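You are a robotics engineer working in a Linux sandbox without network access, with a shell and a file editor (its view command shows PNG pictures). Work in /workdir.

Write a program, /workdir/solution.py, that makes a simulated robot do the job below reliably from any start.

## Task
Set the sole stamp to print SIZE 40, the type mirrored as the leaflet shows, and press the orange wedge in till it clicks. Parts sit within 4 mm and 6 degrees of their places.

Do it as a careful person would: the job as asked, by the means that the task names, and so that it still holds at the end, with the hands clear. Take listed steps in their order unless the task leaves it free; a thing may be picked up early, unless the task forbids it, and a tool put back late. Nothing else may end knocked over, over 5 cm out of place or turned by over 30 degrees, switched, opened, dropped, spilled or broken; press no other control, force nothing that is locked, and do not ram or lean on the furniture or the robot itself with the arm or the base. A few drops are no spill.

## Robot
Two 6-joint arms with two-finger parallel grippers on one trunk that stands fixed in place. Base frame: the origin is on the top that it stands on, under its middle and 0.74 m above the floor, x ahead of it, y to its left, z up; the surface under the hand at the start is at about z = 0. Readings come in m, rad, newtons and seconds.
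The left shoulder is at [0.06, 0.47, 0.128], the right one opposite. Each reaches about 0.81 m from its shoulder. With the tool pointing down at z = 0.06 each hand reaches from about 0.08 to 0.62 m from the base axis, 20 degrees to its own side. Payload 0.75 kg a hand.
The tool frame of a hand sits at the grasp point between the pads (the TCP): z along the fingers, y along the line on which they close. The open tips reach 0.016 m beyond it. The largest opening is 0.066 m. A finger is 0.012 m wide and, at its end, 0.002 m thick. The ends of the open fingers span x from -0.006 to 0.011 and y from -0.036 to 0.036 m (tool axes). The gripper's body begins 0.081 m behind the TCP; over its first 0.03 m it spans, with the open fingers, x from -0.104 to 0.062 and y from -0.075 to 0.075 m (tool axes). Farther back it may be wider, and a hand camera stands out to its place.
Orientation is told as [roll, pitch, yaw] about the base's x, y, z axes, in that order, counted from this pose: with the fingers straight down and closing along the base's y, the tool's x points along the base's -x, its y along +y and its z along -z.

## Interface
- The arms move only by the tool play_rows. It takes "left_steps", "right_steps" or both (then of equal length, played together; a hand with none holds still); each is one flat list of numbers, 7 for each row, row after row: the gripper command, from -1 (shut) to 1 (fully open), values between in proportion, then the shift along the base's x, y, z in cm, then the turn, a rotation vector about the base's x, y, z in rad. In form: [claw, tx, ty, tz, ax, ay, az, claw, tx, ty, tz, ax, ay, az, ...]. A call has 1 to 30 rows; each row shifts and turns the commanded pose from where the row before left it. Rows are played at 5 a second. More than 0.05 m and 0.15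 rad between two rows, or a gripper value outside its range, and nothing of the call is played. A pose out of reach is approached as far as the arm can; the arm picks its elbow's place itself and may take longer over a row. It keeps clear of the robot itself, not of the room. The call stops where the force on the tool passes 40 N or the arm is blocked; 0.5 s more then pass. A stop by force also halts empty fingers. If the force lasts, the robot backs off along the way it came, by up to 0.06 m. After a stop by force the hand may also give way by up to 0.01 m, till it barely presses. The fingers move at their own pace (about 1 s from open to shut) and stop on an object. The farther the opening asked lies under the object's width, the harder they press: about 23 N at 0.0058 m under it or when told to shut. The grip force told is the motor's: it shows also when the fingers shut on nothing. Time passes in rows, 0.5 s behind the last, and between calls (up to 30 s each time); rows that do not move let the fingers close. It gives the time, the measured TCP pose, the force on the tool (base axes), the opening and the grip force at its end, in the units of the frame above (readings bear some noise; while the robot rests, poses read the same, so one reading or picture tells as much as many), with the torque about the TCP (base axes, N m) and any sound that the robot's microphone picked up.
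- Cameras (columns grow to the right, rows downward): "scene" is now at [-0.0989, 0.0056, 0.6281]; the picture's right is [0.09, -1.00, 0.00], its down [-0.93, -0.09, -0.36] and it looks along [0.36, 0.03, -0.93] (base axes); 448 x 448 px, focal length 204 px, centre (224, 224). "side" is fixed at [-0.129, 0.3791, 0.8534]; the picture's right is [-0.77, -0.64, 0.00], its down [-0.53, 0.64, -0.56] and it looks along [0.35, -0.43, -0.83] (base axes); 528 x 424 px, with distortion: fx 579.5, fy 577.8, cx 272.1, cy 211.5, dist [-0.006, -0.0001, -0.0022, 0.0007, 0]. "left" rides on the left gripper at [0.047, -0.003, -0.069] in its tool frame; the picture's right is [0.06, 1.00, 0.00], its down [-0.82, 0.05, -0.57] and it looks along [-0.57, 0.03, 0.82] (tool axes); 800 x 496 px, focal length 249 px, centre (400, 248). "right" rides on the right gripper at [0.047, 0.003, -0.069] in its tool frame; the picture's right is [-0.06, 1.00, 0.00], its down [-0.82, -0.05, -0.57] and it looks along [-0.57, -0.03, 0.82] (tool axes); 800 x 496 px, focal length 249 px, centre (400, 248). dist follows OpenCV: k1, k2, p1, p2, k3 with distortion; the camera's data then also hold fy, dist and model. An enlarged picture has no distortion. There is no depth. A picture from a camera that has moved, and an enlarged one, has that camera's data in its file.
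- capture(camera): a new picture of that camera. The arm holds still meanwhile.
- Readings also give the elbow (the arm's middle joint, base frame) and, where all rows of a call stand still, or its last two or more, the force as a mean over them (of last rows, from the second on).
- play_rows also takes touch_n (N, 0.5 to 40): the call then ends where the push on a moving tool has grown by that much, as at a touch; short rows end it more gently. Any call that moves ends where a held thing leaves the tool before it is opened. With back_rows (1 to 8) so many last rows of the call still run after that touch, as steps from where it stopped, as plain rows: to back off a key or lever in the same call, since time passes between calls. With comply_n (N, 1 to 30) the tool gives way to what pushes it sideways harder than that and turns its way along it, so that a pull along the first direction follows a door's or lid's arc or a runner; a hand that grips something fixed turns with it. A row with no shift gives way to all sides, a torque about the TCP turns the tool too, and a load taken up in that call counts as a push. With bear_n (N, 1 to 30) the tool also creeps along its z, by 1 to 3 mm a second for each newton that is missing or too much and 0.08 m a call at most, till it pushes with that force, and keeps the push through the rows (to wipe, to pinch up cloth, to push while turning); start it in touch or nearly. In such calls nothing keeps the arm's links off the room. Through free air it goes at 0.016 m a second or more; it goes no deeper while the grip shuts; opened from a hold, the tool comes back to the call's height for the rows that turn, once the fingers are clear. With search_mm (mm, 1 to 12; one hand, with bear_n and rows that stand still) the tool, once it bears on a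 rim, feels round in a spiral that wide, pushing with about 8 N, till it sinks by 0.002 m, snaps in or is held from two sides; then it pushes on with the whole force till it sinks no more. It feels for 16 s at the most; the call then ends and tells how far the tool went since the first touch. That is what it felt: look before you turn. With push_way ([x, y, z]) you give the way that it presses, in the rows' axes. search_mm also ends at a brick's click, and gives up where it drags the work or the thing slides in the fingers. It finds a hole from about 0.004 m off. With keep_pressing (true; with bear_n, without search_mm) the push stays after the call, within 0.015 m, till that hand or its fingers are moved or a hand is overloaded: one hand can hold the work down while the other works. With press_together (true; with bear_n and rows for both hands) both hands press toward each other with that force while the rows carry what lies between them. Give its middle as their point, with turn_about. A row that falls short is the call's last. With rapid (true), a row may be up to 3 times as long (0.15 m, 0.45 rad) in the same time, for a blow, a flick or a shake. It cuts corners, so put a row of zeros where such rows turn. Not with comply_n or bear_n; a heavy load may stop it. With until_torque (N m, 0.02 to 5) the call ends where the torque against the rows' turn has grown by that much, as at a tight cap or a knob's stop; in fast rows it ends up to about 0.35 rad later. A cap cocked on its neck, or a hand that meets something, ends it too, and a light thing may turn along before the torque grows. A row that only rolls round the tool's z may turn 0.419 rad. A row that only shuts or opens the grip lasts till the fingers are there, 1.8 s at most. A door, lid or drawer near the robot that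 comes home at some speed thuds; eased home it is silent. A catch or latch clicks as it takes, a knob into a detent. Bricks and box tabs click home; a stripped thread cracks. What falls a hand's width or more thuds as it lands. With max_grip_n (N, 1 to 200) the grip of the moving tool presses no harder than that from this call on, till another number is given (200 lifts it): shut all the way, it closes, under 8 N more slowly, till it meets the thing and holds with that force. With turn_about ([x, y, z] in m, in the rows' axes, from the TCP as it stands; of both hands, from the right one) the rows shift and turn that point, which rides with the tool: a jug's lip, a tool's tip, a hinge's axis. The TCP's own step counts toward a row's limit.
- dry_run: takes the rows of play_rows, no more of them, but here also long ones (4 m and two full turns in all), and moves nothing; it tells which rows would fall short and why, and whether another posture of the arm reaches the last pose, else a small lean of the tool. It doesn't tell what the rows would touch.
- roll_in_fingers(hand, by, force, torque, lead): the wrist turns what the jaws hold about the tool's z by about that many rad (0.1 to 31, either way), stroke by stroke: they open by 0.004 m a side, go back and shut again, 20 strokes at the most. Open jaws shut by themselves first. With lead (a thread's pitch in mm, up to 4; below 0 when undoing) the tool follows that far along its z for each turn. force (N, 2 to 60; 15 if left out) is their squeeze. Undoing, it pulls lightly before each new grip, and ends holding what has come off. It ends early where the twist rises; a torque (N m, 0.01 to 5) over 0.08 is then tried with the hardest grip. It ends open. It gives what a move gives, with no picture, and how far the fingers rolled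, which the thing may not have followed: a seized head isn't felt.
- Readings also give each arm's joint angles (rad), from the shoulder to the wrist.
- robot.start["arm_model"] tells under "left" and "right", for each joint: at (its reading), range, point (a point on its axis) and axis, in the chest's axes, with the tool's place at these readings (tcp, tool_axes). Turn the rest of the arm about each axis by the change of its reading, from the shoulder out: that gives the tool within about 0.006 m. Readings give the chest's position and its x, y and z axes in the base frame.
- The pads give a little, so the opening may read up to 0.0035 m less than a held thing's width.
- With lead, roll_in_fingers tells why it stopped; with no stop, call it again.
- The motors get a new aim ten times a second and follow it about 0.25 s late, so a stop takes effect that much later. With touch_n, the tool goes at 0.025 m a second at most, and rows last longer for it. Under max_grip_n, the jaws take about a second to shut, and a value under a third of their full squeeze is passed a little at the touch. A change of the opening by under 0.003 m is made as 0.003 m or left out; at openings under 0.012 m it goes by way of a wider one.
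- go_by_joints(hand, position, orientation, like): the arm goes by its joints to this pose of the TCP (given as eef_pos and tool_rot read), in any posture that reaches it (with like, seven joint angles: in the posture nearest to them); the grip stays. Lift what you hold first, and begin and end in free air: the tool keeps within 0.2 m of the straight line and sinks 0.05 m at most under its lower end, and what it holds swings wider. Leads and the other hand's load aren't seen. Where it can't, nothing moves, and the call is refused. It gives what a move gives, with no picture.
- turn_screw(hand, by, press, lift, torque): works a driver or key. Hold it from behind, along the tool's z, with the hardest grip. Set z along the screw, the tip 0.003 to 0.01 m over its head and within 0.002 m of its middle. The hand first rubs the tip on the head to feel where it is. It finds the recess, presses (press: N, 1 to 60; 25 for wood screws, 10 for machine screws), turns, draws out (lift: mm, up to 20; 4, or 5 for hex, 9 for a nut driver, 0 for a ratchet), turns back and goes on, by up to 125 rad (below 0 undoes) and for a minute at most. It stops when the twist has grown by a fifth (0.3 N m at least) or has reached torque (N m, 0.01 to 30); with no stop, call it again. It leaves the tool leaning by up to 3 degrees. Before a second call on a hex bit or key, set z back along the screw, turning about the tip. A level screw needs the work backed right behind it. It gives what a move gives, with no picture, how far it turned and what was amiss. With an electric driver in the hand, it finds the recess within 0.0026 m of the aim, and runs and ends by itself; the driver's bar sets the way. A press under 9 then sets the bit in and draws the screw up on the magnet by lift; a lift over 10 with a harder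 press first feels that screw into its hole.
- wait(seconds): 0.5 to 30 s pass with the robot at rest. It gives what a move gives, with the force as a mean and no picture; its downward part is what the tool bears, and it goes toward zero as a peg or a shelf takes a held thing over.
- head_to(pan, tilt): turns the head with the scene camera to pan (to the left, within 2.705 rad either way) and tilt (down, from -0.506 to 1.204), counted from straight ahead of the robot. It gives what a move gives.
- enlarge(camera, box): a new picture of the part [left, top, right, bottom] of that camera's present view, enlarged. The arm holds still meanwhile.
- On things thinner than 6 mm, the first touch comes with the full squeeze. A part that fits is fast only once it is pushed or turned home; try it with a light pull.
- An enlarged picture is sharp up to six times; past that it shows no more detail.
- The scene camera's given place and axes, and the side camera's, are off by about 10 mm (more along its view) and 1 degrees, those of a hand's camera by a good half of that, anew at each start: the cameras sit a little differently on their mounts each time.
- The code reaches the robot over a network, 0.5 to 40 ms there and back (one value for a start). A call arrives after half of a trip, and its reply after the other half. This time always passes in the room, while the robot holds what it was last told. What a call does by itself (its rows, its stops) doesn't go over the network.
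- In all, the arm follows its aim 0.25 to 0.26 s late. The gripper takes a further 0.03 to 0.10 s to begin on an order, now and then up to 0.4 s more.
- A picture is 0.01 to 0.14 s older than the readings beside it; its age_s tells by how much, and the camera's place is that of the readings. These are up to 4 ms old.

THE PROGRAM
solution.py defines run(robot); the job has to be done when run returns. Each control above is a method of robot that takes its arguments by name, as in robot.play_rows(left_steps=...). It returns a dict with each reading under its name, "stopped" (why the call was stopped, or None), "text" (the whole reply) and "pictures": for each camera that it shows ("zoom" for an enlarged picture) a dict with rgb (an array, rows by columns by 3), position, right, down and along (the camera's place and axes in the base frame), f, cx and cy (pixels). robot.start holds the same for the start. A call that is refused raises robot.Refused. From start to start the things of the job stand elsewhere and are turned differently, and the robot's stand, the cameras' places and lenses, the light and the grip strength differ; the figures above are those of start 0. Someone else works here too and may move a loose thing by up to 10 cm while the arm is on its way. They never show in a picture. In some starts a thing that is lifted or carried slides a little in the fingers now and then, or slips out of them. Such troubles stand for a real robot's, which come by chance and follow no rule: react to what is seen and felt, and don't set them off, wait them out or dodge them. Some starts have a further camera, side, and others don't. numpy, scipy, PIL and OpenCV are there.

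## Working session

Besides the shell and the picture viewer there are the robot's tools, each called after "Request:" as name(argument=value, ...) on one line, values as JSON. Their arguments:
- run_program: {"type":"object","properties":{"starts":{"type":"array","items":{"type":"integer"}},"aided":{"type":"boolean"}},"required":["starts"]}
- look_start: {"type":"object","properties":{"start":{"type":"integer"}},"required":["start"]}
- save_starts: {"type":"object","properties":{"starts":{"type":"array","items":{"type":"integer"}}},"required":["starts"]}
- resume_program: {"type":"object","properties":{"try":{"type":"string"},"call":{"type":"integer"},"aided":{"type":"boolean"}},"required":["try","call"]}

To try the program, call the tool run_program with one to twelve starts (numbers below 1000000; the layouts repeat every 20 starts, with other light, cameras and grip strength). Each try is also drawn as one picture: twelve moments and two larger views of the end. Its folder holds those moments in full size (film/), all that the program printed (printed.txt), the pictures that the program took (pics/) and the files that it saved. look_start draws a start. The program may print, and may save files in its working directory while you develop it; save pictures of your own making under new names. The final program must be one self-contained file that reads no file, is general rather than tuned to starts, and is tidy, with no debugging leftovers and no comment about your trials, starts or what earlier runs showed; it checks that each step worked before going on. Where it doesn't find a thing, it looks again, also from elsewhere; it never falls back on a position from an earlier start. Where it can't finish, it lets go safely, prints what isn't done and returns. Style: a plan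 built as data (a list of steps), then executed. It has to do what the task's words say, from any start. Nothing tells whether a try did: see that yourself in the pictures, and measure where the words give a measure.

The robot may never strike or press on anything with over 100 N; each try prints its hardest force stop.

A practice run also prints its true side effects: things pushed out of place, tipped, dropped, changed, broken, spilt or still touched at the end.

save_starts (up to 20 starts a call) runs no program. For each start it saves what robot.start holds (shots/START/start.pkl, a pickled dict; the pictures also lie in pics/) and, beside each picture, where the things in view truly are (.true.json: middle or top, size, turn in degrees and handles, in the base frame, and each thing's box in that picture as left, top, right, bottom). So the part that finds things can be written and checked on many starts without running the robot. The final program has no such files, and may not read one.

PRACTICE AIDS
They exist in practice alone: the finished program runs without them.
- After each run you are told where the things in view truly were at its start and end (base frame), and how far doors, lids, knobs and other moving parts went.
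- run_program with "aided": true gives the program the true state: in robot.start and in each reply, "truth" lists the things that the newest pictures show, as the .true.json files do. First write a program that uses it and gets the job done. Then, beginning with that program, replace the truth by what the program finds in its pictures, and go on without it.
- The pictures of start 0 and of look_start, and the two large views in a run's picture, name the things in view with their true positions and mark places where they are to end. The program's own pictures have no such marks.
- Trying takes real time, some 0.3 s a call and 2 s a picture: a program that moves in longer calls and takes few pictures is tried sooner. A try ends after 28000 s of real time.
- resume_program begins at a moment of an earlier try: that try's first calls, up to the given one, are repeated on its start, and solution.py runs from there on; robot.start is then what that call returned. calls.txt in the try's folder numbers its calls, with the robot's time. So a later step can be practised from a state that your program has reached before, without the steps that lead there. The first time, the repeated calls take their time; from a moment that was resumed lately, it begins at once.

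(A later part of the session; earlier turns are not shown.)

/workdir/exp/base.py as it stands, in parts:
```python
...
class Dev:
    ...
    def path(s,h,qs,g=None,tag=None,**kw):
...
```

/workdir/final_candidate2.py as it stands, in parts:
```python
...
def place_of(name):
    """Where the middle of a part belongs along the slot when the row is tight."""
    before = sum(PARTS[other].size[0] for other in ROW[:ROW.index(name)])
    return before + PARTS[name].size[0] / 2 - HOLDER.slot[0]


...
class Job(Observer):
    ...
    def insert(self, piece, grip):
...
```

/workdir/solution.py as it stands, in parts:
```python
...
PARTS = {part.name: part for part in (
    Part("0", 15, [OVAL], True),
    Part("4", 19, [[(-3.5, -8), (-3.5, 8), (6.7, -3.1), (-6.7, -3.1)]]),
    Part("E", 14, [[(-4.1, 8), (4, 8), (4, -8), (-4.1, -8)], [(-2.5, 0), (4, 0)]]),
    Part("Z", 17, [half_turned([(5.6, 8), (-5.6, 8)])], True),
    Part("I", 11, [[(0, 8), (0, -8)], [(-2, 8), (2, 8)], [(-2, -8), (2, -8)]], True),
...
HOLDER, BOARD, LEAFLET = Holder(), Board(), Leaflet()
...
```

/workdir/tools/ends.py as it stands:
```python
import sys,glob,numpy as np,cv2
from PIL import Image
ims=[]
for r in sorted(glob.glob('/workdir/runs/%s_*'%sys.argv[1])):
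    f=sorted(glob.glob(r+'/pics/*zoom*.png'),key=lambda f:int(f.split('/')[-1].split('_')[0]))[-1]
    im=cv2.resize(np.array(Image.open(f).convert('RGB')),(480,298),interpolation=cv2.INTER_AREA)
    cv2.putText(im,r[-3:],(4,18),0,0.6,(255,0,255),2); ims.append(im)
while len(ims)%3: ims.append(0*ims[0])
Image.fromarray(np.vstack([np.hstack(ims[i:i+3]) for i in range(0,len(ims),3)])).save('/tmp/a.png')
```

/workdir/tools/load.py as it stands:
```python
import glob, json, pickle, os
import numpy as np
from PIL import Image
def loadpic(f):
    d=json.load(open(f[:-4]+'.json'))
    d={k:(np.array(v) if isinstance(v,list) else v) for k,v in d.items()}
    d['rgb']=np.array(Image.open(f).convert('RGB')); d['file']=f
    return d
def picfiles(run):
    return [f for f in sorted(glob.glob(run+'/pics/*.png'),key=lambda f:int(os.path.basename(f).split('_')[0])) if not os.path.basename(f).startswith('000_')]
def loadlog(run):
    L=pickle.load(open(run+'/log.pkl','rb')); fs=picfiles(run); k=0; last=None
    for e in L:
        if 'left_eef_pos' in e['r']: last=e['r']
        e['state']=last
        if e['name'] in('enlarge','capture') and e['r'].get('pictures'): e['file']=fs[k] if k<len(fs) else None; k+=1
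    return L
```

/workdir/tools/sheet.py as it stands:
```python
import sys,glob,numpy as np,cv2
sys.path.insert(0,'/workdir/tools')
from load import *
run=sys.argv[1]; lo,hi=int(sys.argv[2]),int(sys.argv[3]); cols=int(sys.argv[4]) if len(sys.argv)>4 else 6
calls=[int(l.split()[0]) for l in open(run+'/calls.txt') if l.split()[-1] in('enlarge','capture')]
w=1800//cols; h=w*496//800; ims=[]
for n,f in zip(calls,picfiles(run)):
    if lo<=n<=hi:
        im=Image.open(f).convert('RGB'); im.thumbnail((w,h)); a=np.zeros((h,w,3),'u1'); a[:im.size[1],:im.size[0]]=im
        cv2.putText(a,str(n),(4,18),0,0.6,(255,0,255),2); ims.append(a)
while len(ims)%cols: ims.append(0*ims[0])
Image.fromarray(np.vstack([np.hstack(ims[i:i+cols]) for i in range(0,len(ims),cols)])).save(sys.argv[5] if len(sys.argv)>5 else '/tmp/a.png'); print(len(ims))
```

View /tmp/a.png

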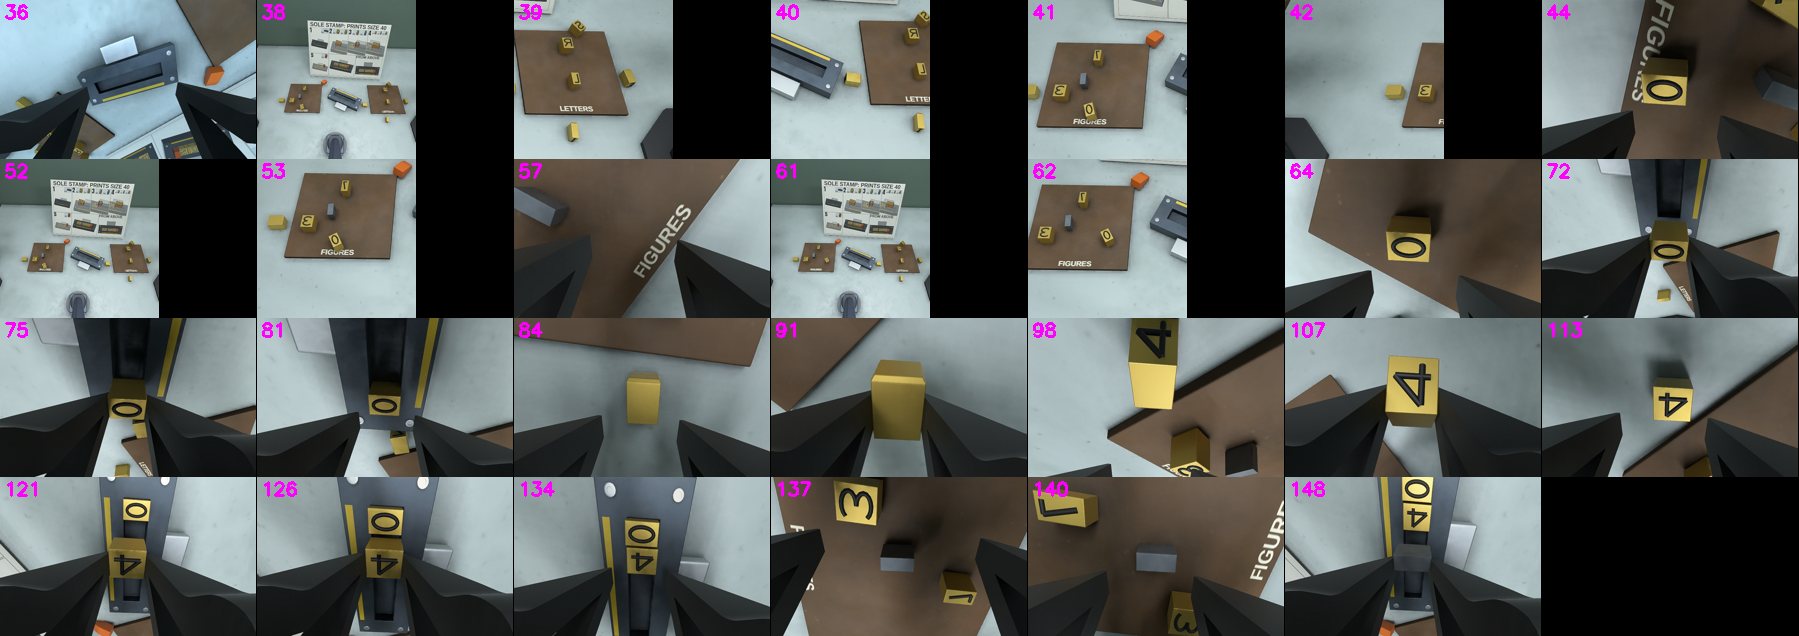

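View /tmp/b.png

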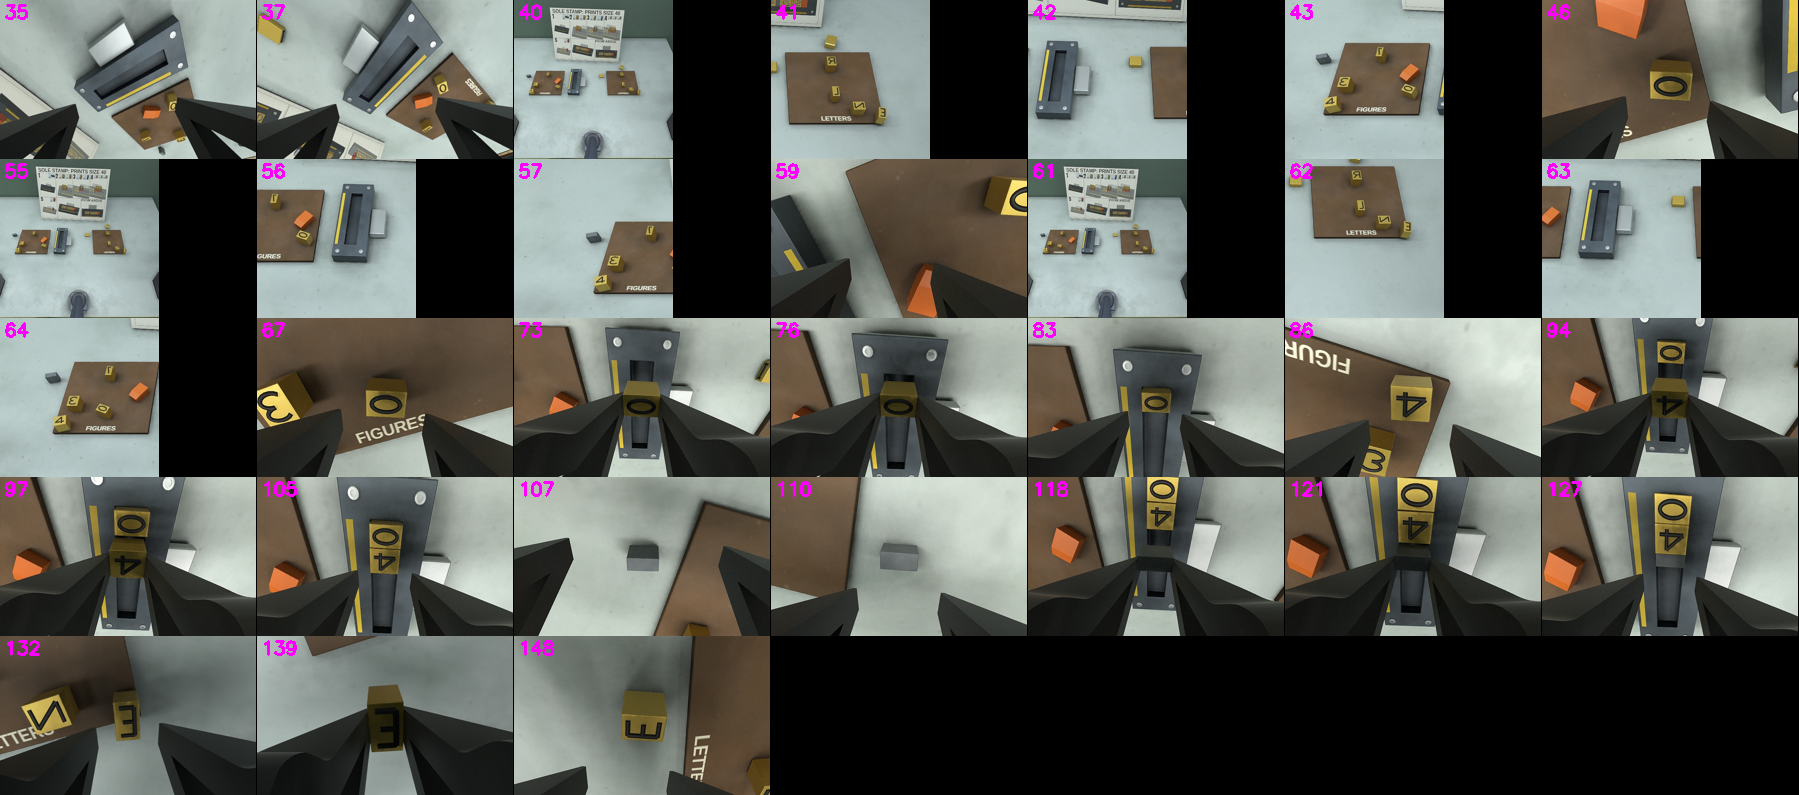

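Request:
run_program(starts=[172,173,174,175,176,177,178,179,180,181])

```text
start 172: the program ran to its end; ended at 830 s after 342 calls; force stops 0; side effects: none; picture: runs/044_start172/film.png
truly, at the start (base frame, m): type holder middle [0.147, -0.002, 0.014], turned 104.0 degrees; letter z type middle [0.189, -0.327, 0.009], turned 54.0 degrees; letter s type middle [0.251, -0.308, 0.021], turned 150.0 degrees; letter e type middle [0.194, -0.137, 0.021], turned 42.0 degrees; letter i type middle [0.09, -0.101, 0.006], turned -54.0 degrees; figure four type middle [0.193, 0.361, 0.013], turned 88.0 degrees; figure nought type middle [0.07, 0.16, 0.008], turned 115.0 degrees; type spacer middle [0.195, 0.334, 0.005], turned 169.0 degrees; lock wedge middle [0.265, 0.117, 0.012], turned -90.0 degrees; stamp leaflet middle [0.414, 0.0, 0.133], turned -95.0 degrees; letter r type middle [0.227, -0.22, 0.021], turned -90.0 degrees; figure seven type middle [0.227, 0.22, 0.021], turned -90.0 degrees; letter board middle [0.185, -0.22, 0.004], turned -90.0 degrees; letter l type middle [0.155, -0.22, 0.021], turned -90.0 degrees; figure board middle [0.185, 0.22, 0.004], turned -90.0 degrees; figure three type middle [0.155, 0.274, 0.021], turned -90.0 degrees
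truly, at the end (base frame, m): type holder middle [0.147, -0.002, 0.014], turned 104.0 degrees; letter z type middle [0.159, 0.008, 0.029], turned 105.0 degrees; letter s type middle [0.152, 0.035, 0.029], turned 105.0 degrees; letter e type middle [0.164, -0.007, 0.029], turned 105.0 degrees; letter i type middle [0.156, 0.022, 0.029], turned 105.0 degrees; figure four type middle [0.17, -0.033, 0.029], turned 104.0 degrees; figure nought type middle [0.174, -0.049, 0.029], turned 104.0 degrees; type spacer middle [0.166, -0.019, 0.028], turned 105.0 degrees; lock wedge middle [0.148, 0.053, 0.033], turned -76.0 degrees; figure three type middle [0.155, 0.274, 0.021], turned -90.0 degrees; letter r type middle [0.227, -0.22, 0.021], turned -90.0 degrees; figure seven type middle [0.227, 0.22, 0.021], turned -90.0 degrees; letter l type middle [0.155, -0.22, 0.021], turned -90.0 degrees; letter board middle [0.185, -0.22, 0.004], turned -90.0 degrees; figure board middle [0.185, 0.22, 0.004], turned -90.0 degrees; folded blue t-shirt middle [0.154, 0.788, 0.037], turned -89.0 degrees
Done: the type is set and the wedge has clicked in.

start 173: the program ran to its end; ended at 863 s after 369 calls; force stops 0; side effects: none; picture: runs/044_start173/film.png
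truly, at the start (base frame, m): type holder middle [0.296, 0.066, 0.014], turned 27.0 degrees; letter z type middle [0.325, -0.256, 0.021], turned 94.0 degrees; letter s type middle [0.302, -0.055, 0.008], turned -79.0 degrees; letter e type middle [0.227, -0.06, 0.007], turned -58.0 degrees; letter i type middle [0.382, -0.217, 0.013], turned 173.0 degrees; figure four type middle [0.221, 0.3, 0.021], turned -178.0 degrees; figure nought type middle [0.225, 0.181, 0.021], turned 38.0 degrees; type spacer middle [0.228, 0.394, 0.005], turned 79.0 degrees; lock wedge middle [0.31, 0.187, 0.016], turned -145.0 degrees; letter r type middle [0.327, -0.17, 0.021], turned -90.0 degrees; letter l type middle [0.255, -0.17, 0.021], turned -90.0 degrees; letter board middle [0.285, -0.17, 0.004], turned -90.0 degrees; stamp leaflet middle [0.523, 0.162, 0.133], turned -92.0 degrees; figure seven type middle [0.327, 0.27, 0.021], turned -90.0 degrees; figure board middle [0.285, 0.27, 0.004], turned -90.0 degrees; figure three type middle [0.255, 0.324, 0.021], turned -90.0 degrees
truly, at the end (base frame, m): type holder middle [0.296, 0.066, 0.014], turned 27.0 degrees; letter z type middle [0.308, 0.055, 0.029], turned 27.0 degrees; letter s type middle [0.333, 0.067, 0.029], turned 27.0 degrees; letter e type middle [0.294, 0.048, 0.029], turned 27.0 degrees; letter i type middle [0.32, 0.061, 0.029], turned 27.0 degrees; figure four type middle [0.27, 0.036, 0.029], turned 27.0 degrees; figure nought type middle [0.255, 0.029, 0.029], turned 27.0 degrees; type spacer middle [0.283, 0.043, 0.028], turned 27.0 degrees; lock wedge middle [0.349, 0.076, 0.033], turned -153.0 degrees; figure three type middle [0.255, 0.324, 0.021], turned -90.0 degrees; figure seven type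 middle [0.327, 0.27, 0.021], turned -90.0 degrees; figure board middle [0.285, 0.27, 0.004], turned -90.0 degrees; letter l type middle [0.255, -0.17, 0.021], turned -90.0 degrees; letter r type middle [0.327, -0.17, 0.021], turned -90.0 degrees; letter board middle [0.285, -0.17, 0.004], turned -90.0 degrees; stamp leaflet middle [0.523, 0.162, 0.133], turned -92.0 degrees
Done: the type is set and the wedge has clicked in.

start 174: the program ran to its end; ended at 795 s after 318 calls; force stops 0; side effects: none; picture: runs/044_start174/film.png
truly, at the start (base frame, m): type holder middle [0.369, 0.01, 0.014], turned -97.0 degrees; letter z type middle [0.266, -0.243, 0.021], turned -31.0 degrees; letter s type middle [0.409, -0.162, 0.021], turned 77.0 degrees; letter e type middle [0.38, -0.105, 0.007], turned -119.0 degrees; letter i type middle [0.262, -0.171, 0.021], turned 105.0 degrees; figure four type middle [0.324, 0.337, 0.011], turned -179.0 degrees; figure nought type middle [0.414, 0.289, 0.021], turned -47.0 degrees; type spacer middle [0.294, 0.325, 0.005], turned 95.0 degrees; lock wedge middle [0.326, 0.138, 0.016], turned -72.0 degrees; letter l type middle [0.305, -0.22, 0.021], turned -90.0 degrees; letter r type middle [0.377, -0.22, 0.021], turned -90.0 degrees; letter board middle [0.335, -0.22, 0.004], turned -90.0 degrees; figure seven type middle [0.377, 0.22, 0.021], turned -90.0 degrees; figure board middle [0.335, 0.22, 0.004], turned -90.0 degrees; figure three type middle [0.305, 0.274, 0.021], turned -90.0 degrees; stamp leaflet middle [0.597, 0.032, 0.133], turned -82.0 degrees
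truly, at the end (base frame, m): type holder middle [0.369, 0.01, 0.014], turned -97.0 degrees; letter z type middle [0.353, 0.006, 0.029], turned 83.0 degrees; letter s type middle [0.35, -0.022, 0.029], turned -97.0 degrees; letter e type middle [0.356, 0.021, 0.029], turned -97.0 degrees; letter i type middle [0.352, -0.008, 0.029], turned 83.0 degrees; figure four type middle [0.358, 0.048, 0.029], turned -97.0 degrees; figure nought type middle [0.36, 0.065, 0.029], turned 83.0 degrees; type spacer middle [0.357, 0.033, 0.028], turned -97.0 degrees; lock wedge middle [0.348, -0.04, 0.033], turned 83.0 degrees; figure three type middle [0.305, 0.274, 0.021], turned -90.0 degrees; letter l type middle [0.305, -0.22, 0.021], turned -90.0 degrees; letter board middle [0.335, -0.22, 0.004], turned -90.0 degrees; letter r type middle [0.377, -0.22, 0.021], turned -90.0 degrees; figure board middle [0.335, 0.22, 0.004], turned -90.0 degrees; figure seven type middle [0.377, 0.22, 0.021], turned -90.0 degrees; folded blue t-shirt middle [0.305, 0.788, 0.037], turned -89.0 degrees
Trouble: the right arm stopped: stopped in row 8 (right hand): the held thing left the tool; the commanded pose is now the measured one
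Done: the type is set and the wedge has clicked in.

start 175: the program ran to its end; ended at 662 s after 290 calls; force stops 0; side effects: none; picture: runs/044_start175/film.png
truly, at the start (base frame, m): type holder middle [0.288, 0.064, 0.014], turned 83.0 degrees; letter z type middle [0.239, -0.288, 0.009], turned -138.0 degrees; letter s type middle [0.165, -0.119, 0.008], turned 53.0 degrees; letter e type middle [0.368, -0.181, 0.021], turned -9.0 degrees; letter i type middle [0.202, -0.217, 0.021], turned -65.0 degrees; figure four type middle [0.272, 0.4, 0.013], turned -66.0 degrees; figure nought type middle [0.234, 0.246, 0.021], turned 31.0 degrees; type spacer middle [0.314, 0.377, 0.012], turned -85.0 degrees; lock wedge middle [0.356, 0.318, 0.016], turned -162.0 degrees; letter r type middle [0.327, -0.17, 0.021], turned -90.0 degrees; letter l type middle [0.255, -0.17, 0.021], turned -90.0 degrees; letter board middle [0.285, -0.17, 0.004], turned -90.0 degrees; stamp leaflet middle [0.551, -0.012, 0.133], turned -88.0 degrees; figure seven type middle [0.327, 0.27, 0.021], turned -90.0 degrees; figure board middle [0.285, 0.27, 0.004], turned -90.0 degrees; figure three type middle [0.255, 0.324, 0.021], turned -90.0 degrees
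truly, at the end (base frame, m): type holder middle [0.288, 0.064, 0.014], turned 83.0 degrees; letter z type middle [0.304, 0.068, 0.029], turned 83.0 degrees; letter s type middle [0.308, 0.096, 0.029], turned 84.0 degrees; letter e type middle [0.302, 0.053, 0.029], turned 83.0 degrees; letter i type middle [0.305, 0.082, 0.029], turned -97.0 degrees; figure four type middle [0.299, 0.026, 0.029], turned 83.0 degrees; figure nought type middle [0.297, 0.01, 0.029], turned 83.0 degrees; type spacer middle [0.3, 0.041, 0.028], turned -97.0 degrees; lock wedge middle [0.309, 0.114, 0.033], turned -97.0 degrees; figure three type middle [0.255, 0.324, 0.021], turned -90.0 degrees; figure seven type middle [0.327, 0.27, 0.021], turned -90.0 degrees; figure board middle [0.285, 0.27, 0.004], turned -90.0 degrees; letter l type middle [0.255, -0.17, 0.021], turned -90.0 degrees; letter r type middle [0.327, -0.17, 0.021], turned -90.0 degrees; letter board middle [0.285, -0.17, 0.004], turned -90.0 degrees
Done: the type is set and the wedge has clicked in.

start 176: the program ran to its end; ended at 683 s after 270 calls; force stops 0; side effects: none; picture: runs/044_start176/film.png
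truly, at the start (base frame, m): type holder middle [0.179, 0.055, 0.014], turned -162.0 degrees; letter z type middle [0.222, -0.085, 0.021], turned -9.0 degrees; letter s type middle [0.194, -0.217, 0.021], turned -18.0 degrees; letter e type middle [0.112, -0.063, 0.007], turned 75.0 degrees; letter i type middle [0.24, -0.211, 0.021], turned 73.0 degrees; figure four type middle [0.218, 0.385, 0.013], turned -176.0 degrees; figure nought type middle [0.13, 0.248, 0.021], turned -15.0 degrees; type spacer middle [0.102, 0.326, 0.02], turned -112.0 degrees; lock wedge middle [0.285, 0.174, 0.011], turned -6.0 degrees; stamp leaflet middle [0.453, 0.116, 0.133], turned -87.0 degrees; figure seven type middle [0.227, 0.27, 0.021], turned -90.0 degrees; letter r type middle [0.227, -0.17, 0.021], turned -90.0 degrees; figure board middle [0.185, 0.27, 0.004], turned -90.0 degrees; letter board middle [0.185, -0.17, 0.004], turned -90.0 degrees; letter l type middle [0.155, -0.17, 0.021], turned -90.0 degrees; figure three type middle [0.155, 0.324, 0.021], turned -90.0 degrees
truly, at the end (base frame, m): type holder middle [0.179, 0.055, 0.014], turned -162.0 degrees; letter z type middle [0.169, 0.068, 0.029], turned 18.0 degrees; letter s type middle [0.142, 0.059, 0.029], turned -161.0 degrees; letter e type middle [0.183, 0.072, 0.029], turned -162.0 degrees; letter i type middle [0.155, 0.063, 0.029], turned -161.0 degrees; figure four type middle [0.209, 0.081, 0.029], turned -162.0 degrees; figure nought type middle [0.225, 0.086, 0.029], turned 18.0 degrees; type spacer middle [0.195, 0.076, 0.028], turned -162.0 degrees; lock wedge middle [0.125, 0.053, 0.033], turned 18.0 degrees; figure three type middle [0.155, 0.324, 0.021], turned -90.0 degrees; figure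 seven type middle [0.227, 0.27, 0.021], turned -90.0 degrees; figure board middle [0.185, 0.27, 0.004], turned -90.0 degrees; letter r type middle [0.227, -0.171, 0.021], turned -89.0 degrees; letter l type middle [0.155, -0.171, 0.021], turned -90.0 degrees; letter board middle [0.185, -0.171, 0.004], turned -90.0 degrees; stamp leaflet middle [0.453, 0.116, 0.133], turned -87.0 degrees
Trouble: the 0 is not where it was
Done: the type is set and the wedge has clicked in.

start 177: the program ran to its end; ended at 724 s after 297 calls; force stops 0; side effects: none; picture: runs/044_start177/film.png
truly, at the start (base frame, m): type holder middle [0.378, -0.008, 0.014], turned -107.0 degrees; letter z type middle [0.346, -0.267, 0.021], turned -79.0 degrees; letter s type middle [0.265, -0.111, 0.008], turned -26.0 degrees; letter e type middle [0.377, -0.166, 0.021], turned -90.0 degrees; letter i type middle [0.438, -0.202, 0.006], turned 77.0 degrees; figure four type middle [0.362, 0.345, 0.013], turned 121.0 degrees; figure nought type middle [0.337, 0.162, 0.021], turned -81.0 degrees; type spacer middle [0.351, 0.299, 0.02], turned 155.0 degrees; lock wedge middle [0.42, 0.3, 0.016], turned 1.0 degrees; figure seven type middle [0.377, 0.22, 0.021], turned -90.0 degrees; figure board middle [0.335, 0.22, 0.004], turned -90.0 degrees; figure three type middle [0.305, 0.274, 0.021], turned -90.0 degrees; letter l type middle [0.305, -0.22, 0.021], turned -90.0 degrees; letter r type middle [0.377, -0.22, 0.021], turned -90.0 degrees; letter board middle [0.335, -0.22, 0.004], turned -90.0 degrees; stamp leaflet middle [0.596, -0.031, 0.133], turned -86.0 degrees
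truly, at the end (base frame, m): type holder middle [0.378, -0.008, 0.014], turned -107.0 degrees; letter z type middle [0.362, -0.009, 0.029], turned 73.0 degrees; letter s type middle [0.354, -0.036, 0.029], turned 74.0 degrees; letter e type middle [0.366, 0.006, 0.029], turned -107.0 degrees; letter i type middle [0.358, -0.023, 0.029], turned -106.0 degrees; figure four type middle [0.374, 0.031, 0.029], turned -107.0 degrees; figure nought type middle [0.378, 0.047, 0.029], turned 73.0 degrees; type spacer middle [0.37, 0.017, 0.028], turned 73.0 degrees; lock wedge middle [0.349, -0.053, 0.033], turned -106.0 degrees; figure three type middle [0.305, 0.274, 0.021], turned -90.0 degrees; letter l type middle [0.305, -0.22, 0.021], turned -90.0 degrees; figure board middle [0.335, 0.22, 0.004], turned -90.0 degrees; figure seven type middle [0.377, 0.22, 0.021], turned -90.0 degrees; letter board middle [0.335, -0.22, 0.004], turned -90.0 degrees; letter r type middle [0.377, -0.22, 0.021], turned -90.0 degrees; folded blue t-shirt middle [0.304, 0.788, 0.037], turned -89.0 degrees
Done: the type is set and the wedge has clicked in.

start 178: the program ran to its end; ended at 814 s after 353 calls; force stops 0; side effects: none; picture: runs/044_start178/film.png
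truly, at the start (base frame, m): type holder middle [0.34, 0.078, 0.014], turned -18.0 degrees; letter z type middle [0.274, -0.252, 0.021], turned 121.0 degrees; letter s type middle [0.367, -0.243, 0.021], turned -46.0 degrees; letter e type middle [0.438, -0.196, 0.007], turned 77.0 degrees; letter i type middle [0.442, -0.103, 0.011], turned 87.0 degrees; figure four type middle [0.341, 0.381, 0.013], turned -93.0 degrees; figure nought type middle [0.36, 0.217, 0.021], turned 28.0 degrees; type spacer middle [0.256, 0.312, 0.02], turned -126.0 degrees; lock wedge middle [0.237, 0.211, 0.012], turned -180.0 degrees; figure seven type middle [0.377, 0.27, 0.021], turned -90.0 degrees; figure board middle [0.335, 0.27, 0.004], turned -90.0 degrees; figure three type middle [0.305, 0.324, 0.021], turned -90.0 degrees; letter l type middle [0.305, -0.17, 0.021], turned -90.0 degrees; letter r type middle [0.377, -0.17, 0.021], turned -90.0 degrees; letter board middle [0.335, -0.17, 0.004], turned -90.0 degrees; stamp leaflet middle [0.568, 0.058, 0.133], turned -94.0 degrees
truly, at the end (base frame, m): type holder middle [0.34, 0.078, 0.014], turned -18.0 degrees; letter z type middle [0.341, 0.061, 0.029], turned -18.0 degrees; letter s type middle [0.368, 0.052, 0.029], turned 163.0 degrees; letter e type middle [0.327, 0.066, 0.029], turned -18.0 degrees; letter i type middle [0.355, 0.057, 0.029], turned -18.0 degrees; figure four type middle [0.302, 0.075, 0.029], turned -18.0 degrees; figure nought type middle [0.285, 0.08, 0.029], turned -18.0 degrees; type spacer middle [0.315, 0.07, 0.028], turned 162.0 degrees; lock wedge middle [0.385, 0.047, 0.033], turned 163.0 degrees; figure three type middle [0.305, 0.324, 0.021], turned -90.0 degrees; figure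 board middle [0.335, 0.27, 0.004], turned -90.0 degrees; figure seven type middle [0.377, 0.27, 0.021], turned -90.0 degrees; letter l type middle [0.311, -0.168, 0.021], turned -91.0 degrees; letter board middle [0.341, -0.168, 0.004], turned -91.0 degrees; letter r type middle [0.383, -0.168, 0.021], turned -91.0 degrees
Done: the type is set and the wedge has clicked in.

start 179: the program ran to its end; ended at 605 s after 267 calls; force stops 0; side effects: none; picture: runs/044_start179/film.png
truly, at the start (base frame, m): type holder middle [0.306, 0.044, 0.014], turned 137.0 degrees; letter z type middle [0.211, -0.202, 0.021], turned -170.0 degrees; letter s type middle [0.263, -0.212, 0.021], turned -77.0 degrees; letter e type middle [0.369, -0.187, 0.021], turned -127.0 degrees; letter i type middle [0.325, -0.131, 0.021], turned 29.0 degrees; figure four type middle [0.313, 0.321, 0.021], turned 155.0 degrees; figure nought type middle [0.369, 0.261, 0.021], turned 122.0 degrees; type spacer middle [0.203, 0.273, 0.02], turned -28.0 degrees; lock wedge middle [0.293, 0.209, 0.016], turned -67.0 degrees; letter r type middle [0.327, -0.17, 0.021], turned -90.0 degrees; letter l type middle [0.255, -0.17, 0.021], turned -90.0 degrees; letter board middle [0.285, -0.17, 0.004], turned -90.0 degrees; figure seven type middle [0.327, 0.27, 0.021], turned -90.0 degrees; figure board middle [0.285, 0.27, 0.004], turned -90.0 degrees; figure three type middle [0.255, 0.324, 0.021], turned -90.0 degrees; stamp leaflet middle [0.559, 0.085, 0.133], turned -93.0 degrees
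truly, at the end (base frame, m): type holder middle [0.306, 0.044, 0.014], turned 137.0 degrees; letter z type middle [0.312, 0.059, 0.029], turned -43.0 degrees; letter s type middle [0.292, 0.078, 0.029], turned -43.0 degrees; letter e type middle [0.324, 0.049, 0.029], turned 137.0 degrees; letter i type middle [0.302, 0.068, 0.029], turned 137.0 degrees; figure four type middle [0.343, 0.03, 0.029], turned 137.0 degrees; figure nought type middle [0.355, 0.018, 0.029], turned 137.0 degrees; type spacer middle [0.332, 0.04, 0.028], turned -43.0 degrees; lock wedge middle [0.279, 0.09, 0.033], turned -43.0 degrees; figure three type middle [0.255, 0.324, 0.021], turned -90.0 degrees; figure seven type middle [0.327, 0.27, 0.021], turned -90.0 degrees; figure board middle [0.285, 0.27, 0.004], turned -90.0 degrees; letter l type middle [0.255, -0.17, 0.021], turned -90.0 degrees; letter r type middle [0.327, -0.17, 0.021], turned -90.0 degrees; letter board middle [0.285, -0.17, 0.004], turned -90.0 degrees
Done: the type is set and the wedge has clicked in.

start 180: the program ran to its end; ended at 691 s after 284 calls; force stops 0; side effects: none; picture: runs/044_start180/film.png
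truly, at the start (base frame, m): type holder middle [0.247, 0.02, 0.014], turned -174.0 degrees; letter z type middle [0.318, -0.286, 0.021], turned -66.0 degrees; letter s type middle [0.232, -0.171, 0.021], turned -140.0 degrees; letter e type middle [0.269, -0.257, 0.021], turned -38.0 degrees; letter i type middle [0.273, -0.115, 0.006], turned -82.0 degrees; figure four type middle [0.272, 0.352, 0.013], turned -26.0 degrees; figure nought type middle [0.317, 0.337, 0.008], turned 158.0 degrees; type spacer middle [0.238, 0.239, 0.02], turned -95.0 degrees; lock wedge middle [0.313, 0.163, 0.016], turned -11.0 degrees; figure seven type middle [0.277, 0.22, 0.021], turned -90.0 degrees; letter r type middle [0.277, -0.22, 0.021], turned -90.0 degrees; letter l type middle [0.205, -0.22, 0.021], turned -90.0 degrees; figure board middle [0.235, 0.22, 0.004], turned -90.0 degrees; stamp leaflet middle [0.499, 0.051, 0.133], turned -81.0 degrees; letter board middle [0.235, -0.22, 0.004], turned -90.0 degrees; figure three type middle [0.205, 0.274, 0.021], turned -90.0 degrees
truly, at the end (base frame, m): type holder middle [0.247, 0.02, 0.014], turned -174.0 degrees; letter z type middle [0.24, 0.035, 0.029], turned 6.0 degrees; letter s type middle [0.212, 0.032, 0.029], turned 6.0 degrees; letter e type middle [0.255, 0.037, 0.029], turned -174.0 degrees; letter i type middle [0.226, 0.033, 0.029], turned 6.0 degrees; figure four type middle [0.282, 0.039, 0.029], turned -174.0 degrees; figure nought type middle [0.299, 0.04, 0.029], turned -174.0 degrees; type spacer middle [0.267, 0.037, 0.028], turned 6.0 degrees; lock wedge middle [0.194, 0.03, 0.033], turned 6.0 degrees; figure three type middle [0.205, 0.274, 0.021], turned -90.0 degrees; figure seven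 type middle [0.277, 0.22, 0.021], turned -90.0 degrees; letter l type middle [0.205, -0.22, 0.021], turned -90.0 degrees; letter r type middle [0.277, -0.22, 0.021], turned -90.0 degrees; figure board middle [0.235, 0.22, 0.004], turned -90.0 degrees; letter board middle [0.235, -0.22, 0.004], turned -90.0 degrees; folded blue t-shirt middle [0.205, 0.788, 0.037], turned -89.0 degrees
Done: the type is set and the wedge has clicked in.

start 181: the program ran to its end; ended at 758 s after 314 calls; force stops 0; side effects: none; picture: runs/044_start181/film.png
truly, at the start (base frame, m): type holder middle [0.268, 0.001, 0.014], turned -96.0 degrees; letter z type middle [0.2, -0.1, 0.011], turned 171.0 degrees; letter s type middle [0.16, -0.26, 0.021], turned 177.0 degrees; letter e type middle [0.219, -0.179, 0.021], turned 87.0 degrees; letter i type middle [0.325, -0.342, 0.011], turned 10.0 degrees; figure four type middle [0.198, 0.337, 0.013], turned 10.0 degrees; figure nought type middle [0.302, 0.168, 0.021], turned -45.0 degrees; type spacer middle [0.245, 0.288, 0.02], turned -89.0 degrees; lock wedge middle [0.142, 0.226, 0.014], turned -180.0 degrees; stamp leaflet middle [0.471, -0.075, 0.133], turned -89.0 degrees; letter r type middle [0.277, -0.22, 0.021], turned -90.0 degrees; letter l type middle [0.205, -0.22, 0.021], turned -90.0 degrees; letter board middle [0.235, -0.22, 0.004], turned -90.0 degrees; figure seven type middle [0.277, 0.22, 0.021], turned -90.0 degrees; figure board middle [0.235, 0.22, 0.004], turned -90.0 degrees; figure three type middle [0.205, 0.274, 0.021], turned -90.0 degrees
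truly, at the end (base frame, m): type holder middle [0.268, 0.001, 0.014], turned -96.0 degrees; letter z type middle [0.252, -0.003, 0.029], turned -96.0 degrees; letter s type middle [0.249, -0.031, 0.029], turned 84.0 degrees; letter e type middle [0.254, 0.012, 0.029], turned -96.0 degrees; letter i type middle [0.251, -0.017, 0.029], turned -96.0 degrees; figure four type middle [0.256, 0.039, 0.029], turned -96.0 degrees; figure nought type middle [0.258, 0.055, 0.029], turned 84.0 degrees; type spacer middle [0.255, 0.024, 0.028], turned -96.0 degrees; lock wedge middle [0.247, -0.049, 0.033], turned -96.0 degrees; figure three type middle [0.205, 0.274, 0.021], turned -90.0 degrees; letter l type middle [0.205, -0.22, 0.021], turned -90.0 degrees; letter r type middle [0.277, -0.22, 0.021], turned -90.0 degrees; figure seven type middle [0.277, 0.22, 0.021], turned -90.0 degrees; letter board middle [0.235, -0.22, 0.004], turned -90.0 degrees; figure board middle [0.235, 0.22, 0.004], turned -90.0 degrees; folded blue t-shirt middle [0.204, 0.788, 0.037], turned -89.0 degrees
Done: the type is set and the wedge has clicked in.
```

```bash
cd /workdir && python3 tools/ends.py 044 && cp /tmp/a.png /tmp/ends044.png && python3 tools/sheet.py runs/044_start178 130 300 7 /tmp/b.png && cmp solution.py final_candidate2.py && cmp solution.py runs/044_start181/solution.py && echo same
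```

```text
28
same
```

View /tmp/ends044.png

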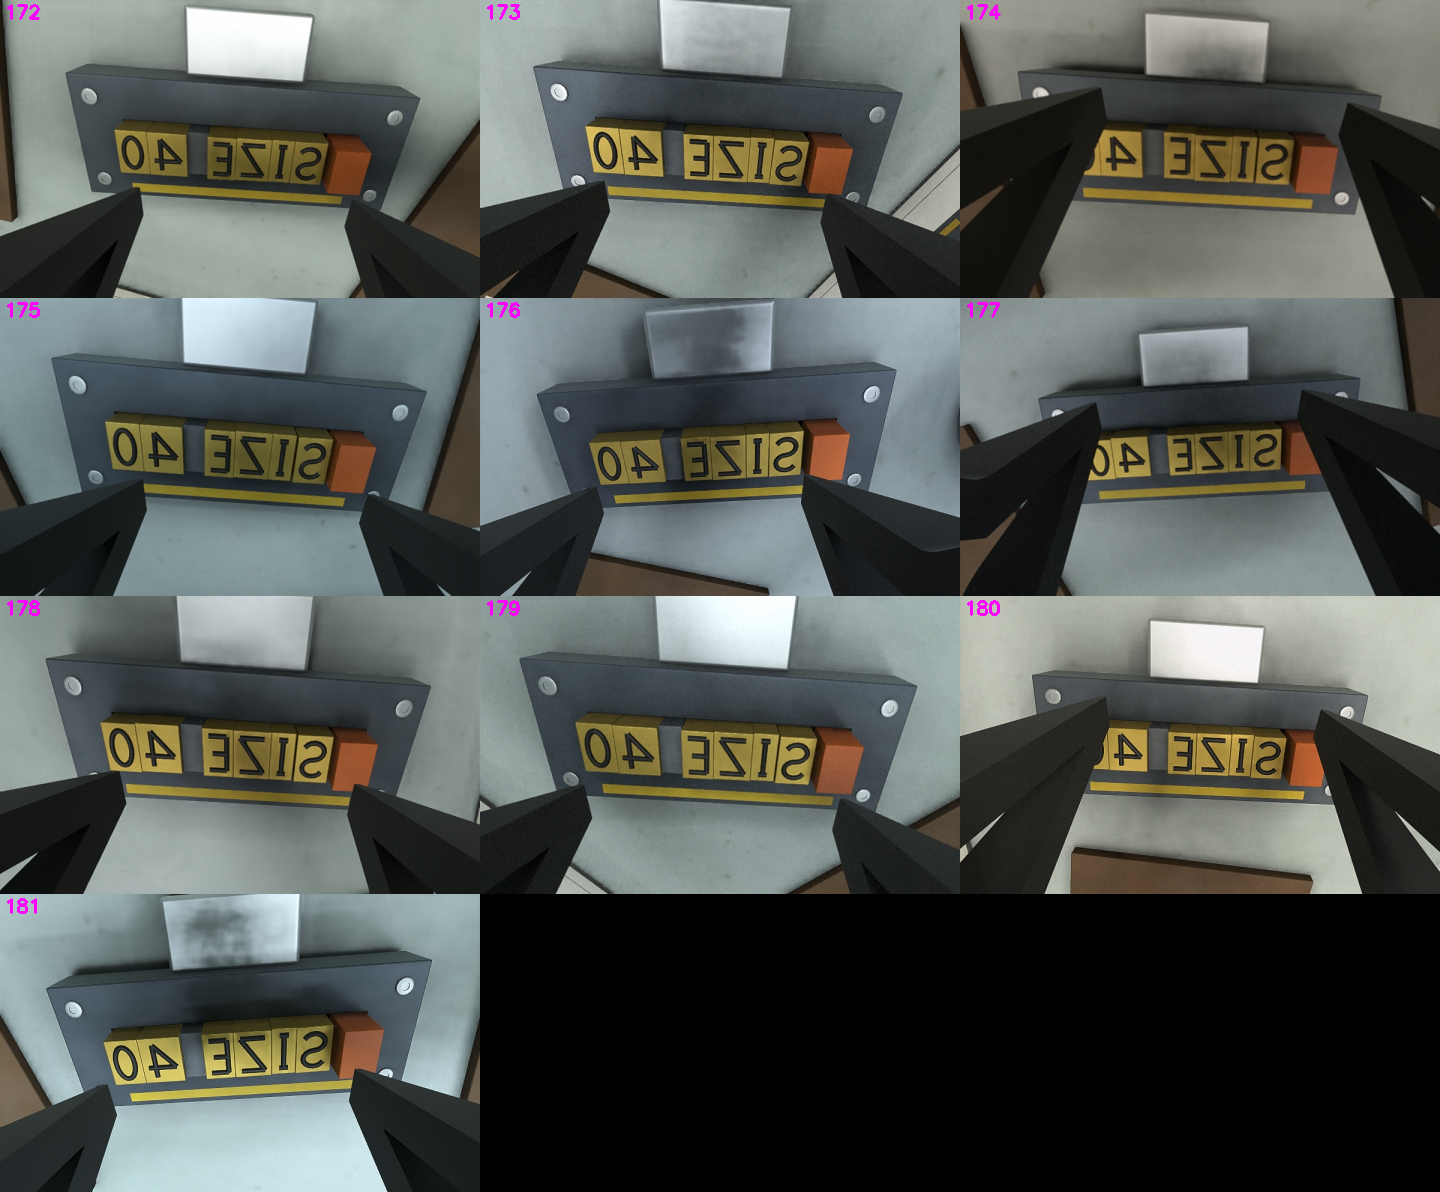

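View /tmp/b.png

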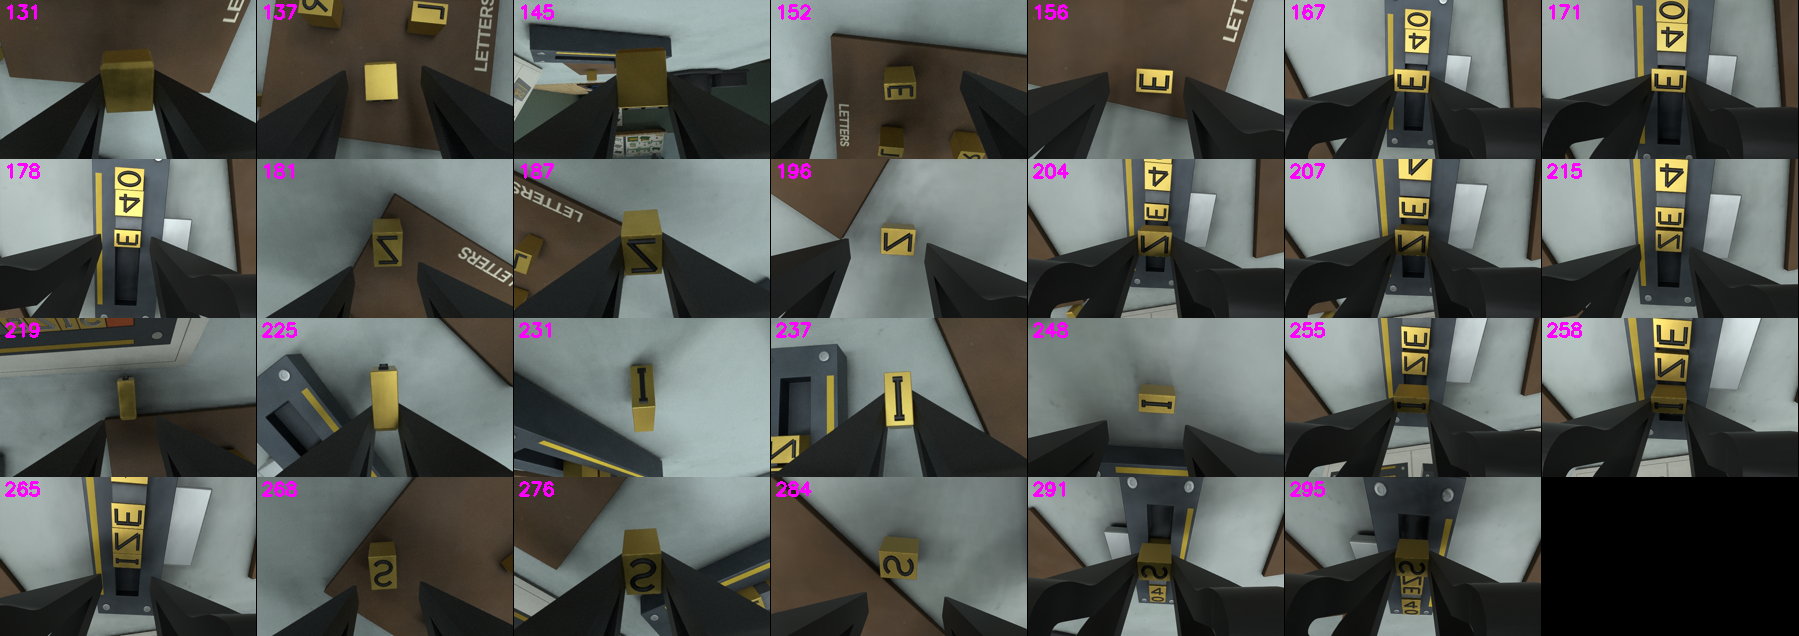

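```bash
cd /workdir && cat > /tmp/measure.py <<'EOF'
import numpy as np, sys
sys.path.insert(0,'/workdir')
import solution as s
# holder; then z s e i 4 0 spacer wedge (x, y in mm, yaw in degrees), from the end truths of run 044
D={
172:[(147,-2,104),(159,8,105),(152,35,105),(164,-7,105),(156,22,105),(170,-33,104),(174,-49,104),(166,-19,105),(148,53,-76)],
173:[(296,66,27),(308,55,27),(333,67,27),(294,48,27),(320,61,27),(270,36,27),(255,29,27),(283,43,27),(349,76,-153)],
174:[(369,10,-97),(353,6,83),(350,-22,-97),(356,21,-97),(352,-8,83),(358,48,-97),(360,65,83),(357,33,-97),(348,-40,83)],
175:[(288,64,83),(304,68,83),(308,96,84),(302,53,83),(305,82,-97),(299,26,83),(297,10,83),(300,41,-97),(309,114,-97)],
176:[(179,55,-162),(169,68,18),(142,59,-161),(183,72,-162),(155,63,-161),(209,81,-162),(225,86,18),(195,76,-162),(125,53,18)],
177:[(378,-8,-107),(362,-9,73),(354,-36,74),(366,6,-107),(358,-23,-106),(374,31,-107),(378,47,73),(370,17,73),(349,-53,-106)],
178:[(340,78,-18),(341,61,-18),(368,52,163),(327,66,-18),(355,57,-18),(302,75,-18),(285,80,-18),(315,70,162),(385,47,163)],
179:[(306,44,137),(312,59,-43),(292,78,-43),(324,49,137),(302,68,137),(343,30,137),(355,18,137),(332,40,-43),(279,90,-43)],
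180:[(247,20,-174),(240,35,6),(212,32,6),(255,37,-174),(226,33,6),(282,39,-174),(299,40,-174),(267,37,6),(194,30,6)],
181:[(268,1,-96),(252,-3,-96),(249,-31,84),(254,12,-96),(251,-17,-96),(256,39,-96),(258,55,84),(255,24,-96),(247,-49,-96)]}
names=['Z','S','E','I','4','0','spacer','wedge']
for k,(h,*ps) in D.items():
    a=np.radians(h[2]); R=np.array([[np.cos(a),np.sin(a)],[-np.sin(a),np.cos(a)]])
    e=[];t=[]
    for n,p in zip(names,ps):
        u,v=R@(np.array(p[:2])-h[:2]); e.append(np.hypot(u-1000*s.place_of(n),v+15))
        per=360 if n in 'E4' else 180; t.append(abs((p[2]-h[2]+per/2)%per-per/2))
    print(k,'worst mm %.1f'%max(e),'worst deg',max(t))
EOF
python3 /tmp/measure.py; cmp solution.py final_candidate2.py && echo unchanged
```

```text
172 worst mm 3.9 worst deg 1.0
173 worst mm 2.5 worst deg 0.0
174 worst mm 2.9 worst deg 0.0
175 worst mm 2.9 worst deg 1.0
176 worst mm 2.7 worst deg 1.0
177 worst mm 2.3 worst deg 1.0
178 worst mm 3.1 worst deg 1.0
179 worst mm 1.8 worst deg 0.0
180 worst mm 2.4 worst deg 0.0
181 worst mm 2.7 worst deg 0.0
unchanged
```

```bash
cd /workdir && cat >> /tmp/measure.py <<'EOF'
order=['0','4','spacer','E','Z','I','S','wedge']
print('place_of', {n:round(1000*s.place_of(n),1) for n in order})
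print('sizes', {n:np.round(1000*np.array(s.PARTS[n].size),1).tolist() for n in order}, 'slot', np.round(1000*np.array(s.HOLDER.slot),1))
for k,(h,*ps) in D.items():
    a=np.radians(h[2]); R=np.array([[np.cos(a),np.sin(a)],[-np.sin(a),np.cos(a)]])
    uv={n:R@(np.array(p[:2])-h[:2]) for n,p in zip(names,ps)}
    print(k,' '.join('%s %+.1f/%+.1f'%(n,uv[n][0]-1000*s.place_of(n),uv[n][1]+15) for n in order))
EOF
python3 /tmp/measure.py | tail -12; grep -n -A8 "def place_of" solution.py; ls start0/pics shots | head -30
```

```text
place_of {'0': np.float64(-53.2), '4': np.float64(-36.2), 'spacer': np.float64(-21.7), 'E': np.float64(-9.7), 'Z': np.float64(5.8), 'I': np.float64(19.8), 'S': np.float64(33.3), 'wedge': np.float64(49.3)}
sizes {'0': [15.0, 22.0, 26.0], '4': [19.0, 22.0, 26.0], 'spacer': [10.0, 22.0, 23.0], 'E': [14.0, 22.0, 26.0], 'Z': [17.0, 22.0, 26.0], 'I': [11.0, 22.0, 26.0], 'S': [16.0, 22.0, 26.0], 'wedge': [16.0, 22.0, 34.0]} slot [60.7 11.8 12. ]
172 0 +1.1/+0.2 4 +0.6/+0.2 spacer +0.6/+0.7 E +0.7/-0.3 Z +1.0/+0.9 I +1.3/+0.5 S +1.4/+1.2 wedge +3.8/+0.7
173 0 -0.1/+0.6 4 -0.6/+0.1 spacer -0.3/+0.4 E -0.3/-0.1 Z -0.1/-0.2 I -0.7/-0.4 S +0.1/-0.9 wedge +2.5/-0.2
174 0 -0.3/-0.6 4 -0.2/-0.5 spacer +0.3/+0.3 E +0.4/+0.8 Z +0.1/-0.4 I +0.1/+0.3 S +0.8/+0.0 wedge +2.9/+0.2
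175 0 +0.7/-0.5 4 -0.2/-0.5 spacer +0.3/+0.3 E +0.5/-0.2 Z +0.1/-0.4 I +0.1/+0.3 S +0.9/-1.0 wedge +2.9/+0.2
176 0 -0.1/-0.3 4 -0.4/-0.5 spacer -0.0/-0.0 E +0.6/+0.1 Z -0.3/-0.5 I +0.6/-0.0 S +0.7/-0.2 wedge +2.7/+0.2
177 0 +0.6/-1.1 4 +0.1/-0.2 spacer +0.1/+0.0 E -0.2/-0.6 Z -0.2/-0.0 I +0.4/+0.3 S +0.5/+0.2 wedge +2.2/+0.4
178 0 +0.3/-0.1 4 +1.0/+0.4 spacer +0.4/-0.3 E +1.0/-0.4 Z +0.4/-0.9 I +1.0/-0.3 S +1.4/-1.1 wedge +3.1/-0.6
179 0 -0.4/+0.6 4 -0.4/+0.0 spacer -0.0/+0.2 E -0.1/-0.9 Z +0.0/-0.1 I -0.5/+0.2 S +0.1/-0.3 wedge +1.8/-0.2
180 0 -0.6/+0.5 4 -0.6/-0.2 spacer +0.0/+0.2 E -0.0/-1.1 Z -0.4/-0.6 I -0.3/-0.1 S +0.3/-0.6 wedge +2.4/-0.5
181 0 +0.5/-0.6 4 -0.3/-0.9 spacer +0.2/-0.3 E +0.2/-0.1 Z -0.1/-0.5 I -0.1/-0.0 S +0.5/-0.6 wedge +2.6/-0.7
1219:def place_of(name):
1220-    """Where the middle of a part belongs along the slot when the row is tight."""
1221-    before = sum(PARTS[other].size[0] for other in ROW[:ROW.index(name)])
1222-    return before + PARTS[name].size[0] / 2 - HOLDER.slot[0]
1223-
1224-
1225-class Piece(Thing):
1226-    """A loose block with all the readings that it may have; model and T are those of the likeliest."""
1227-
shots:
0
1
10
11
12
13
14
15
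16
17
18
19
2
3
4
5
6
7
8
9

start0/pics:
000_left.json
000_left.png
000_right.json
000_right.png
000_scene.json
000_scene.png
000_side.json
```

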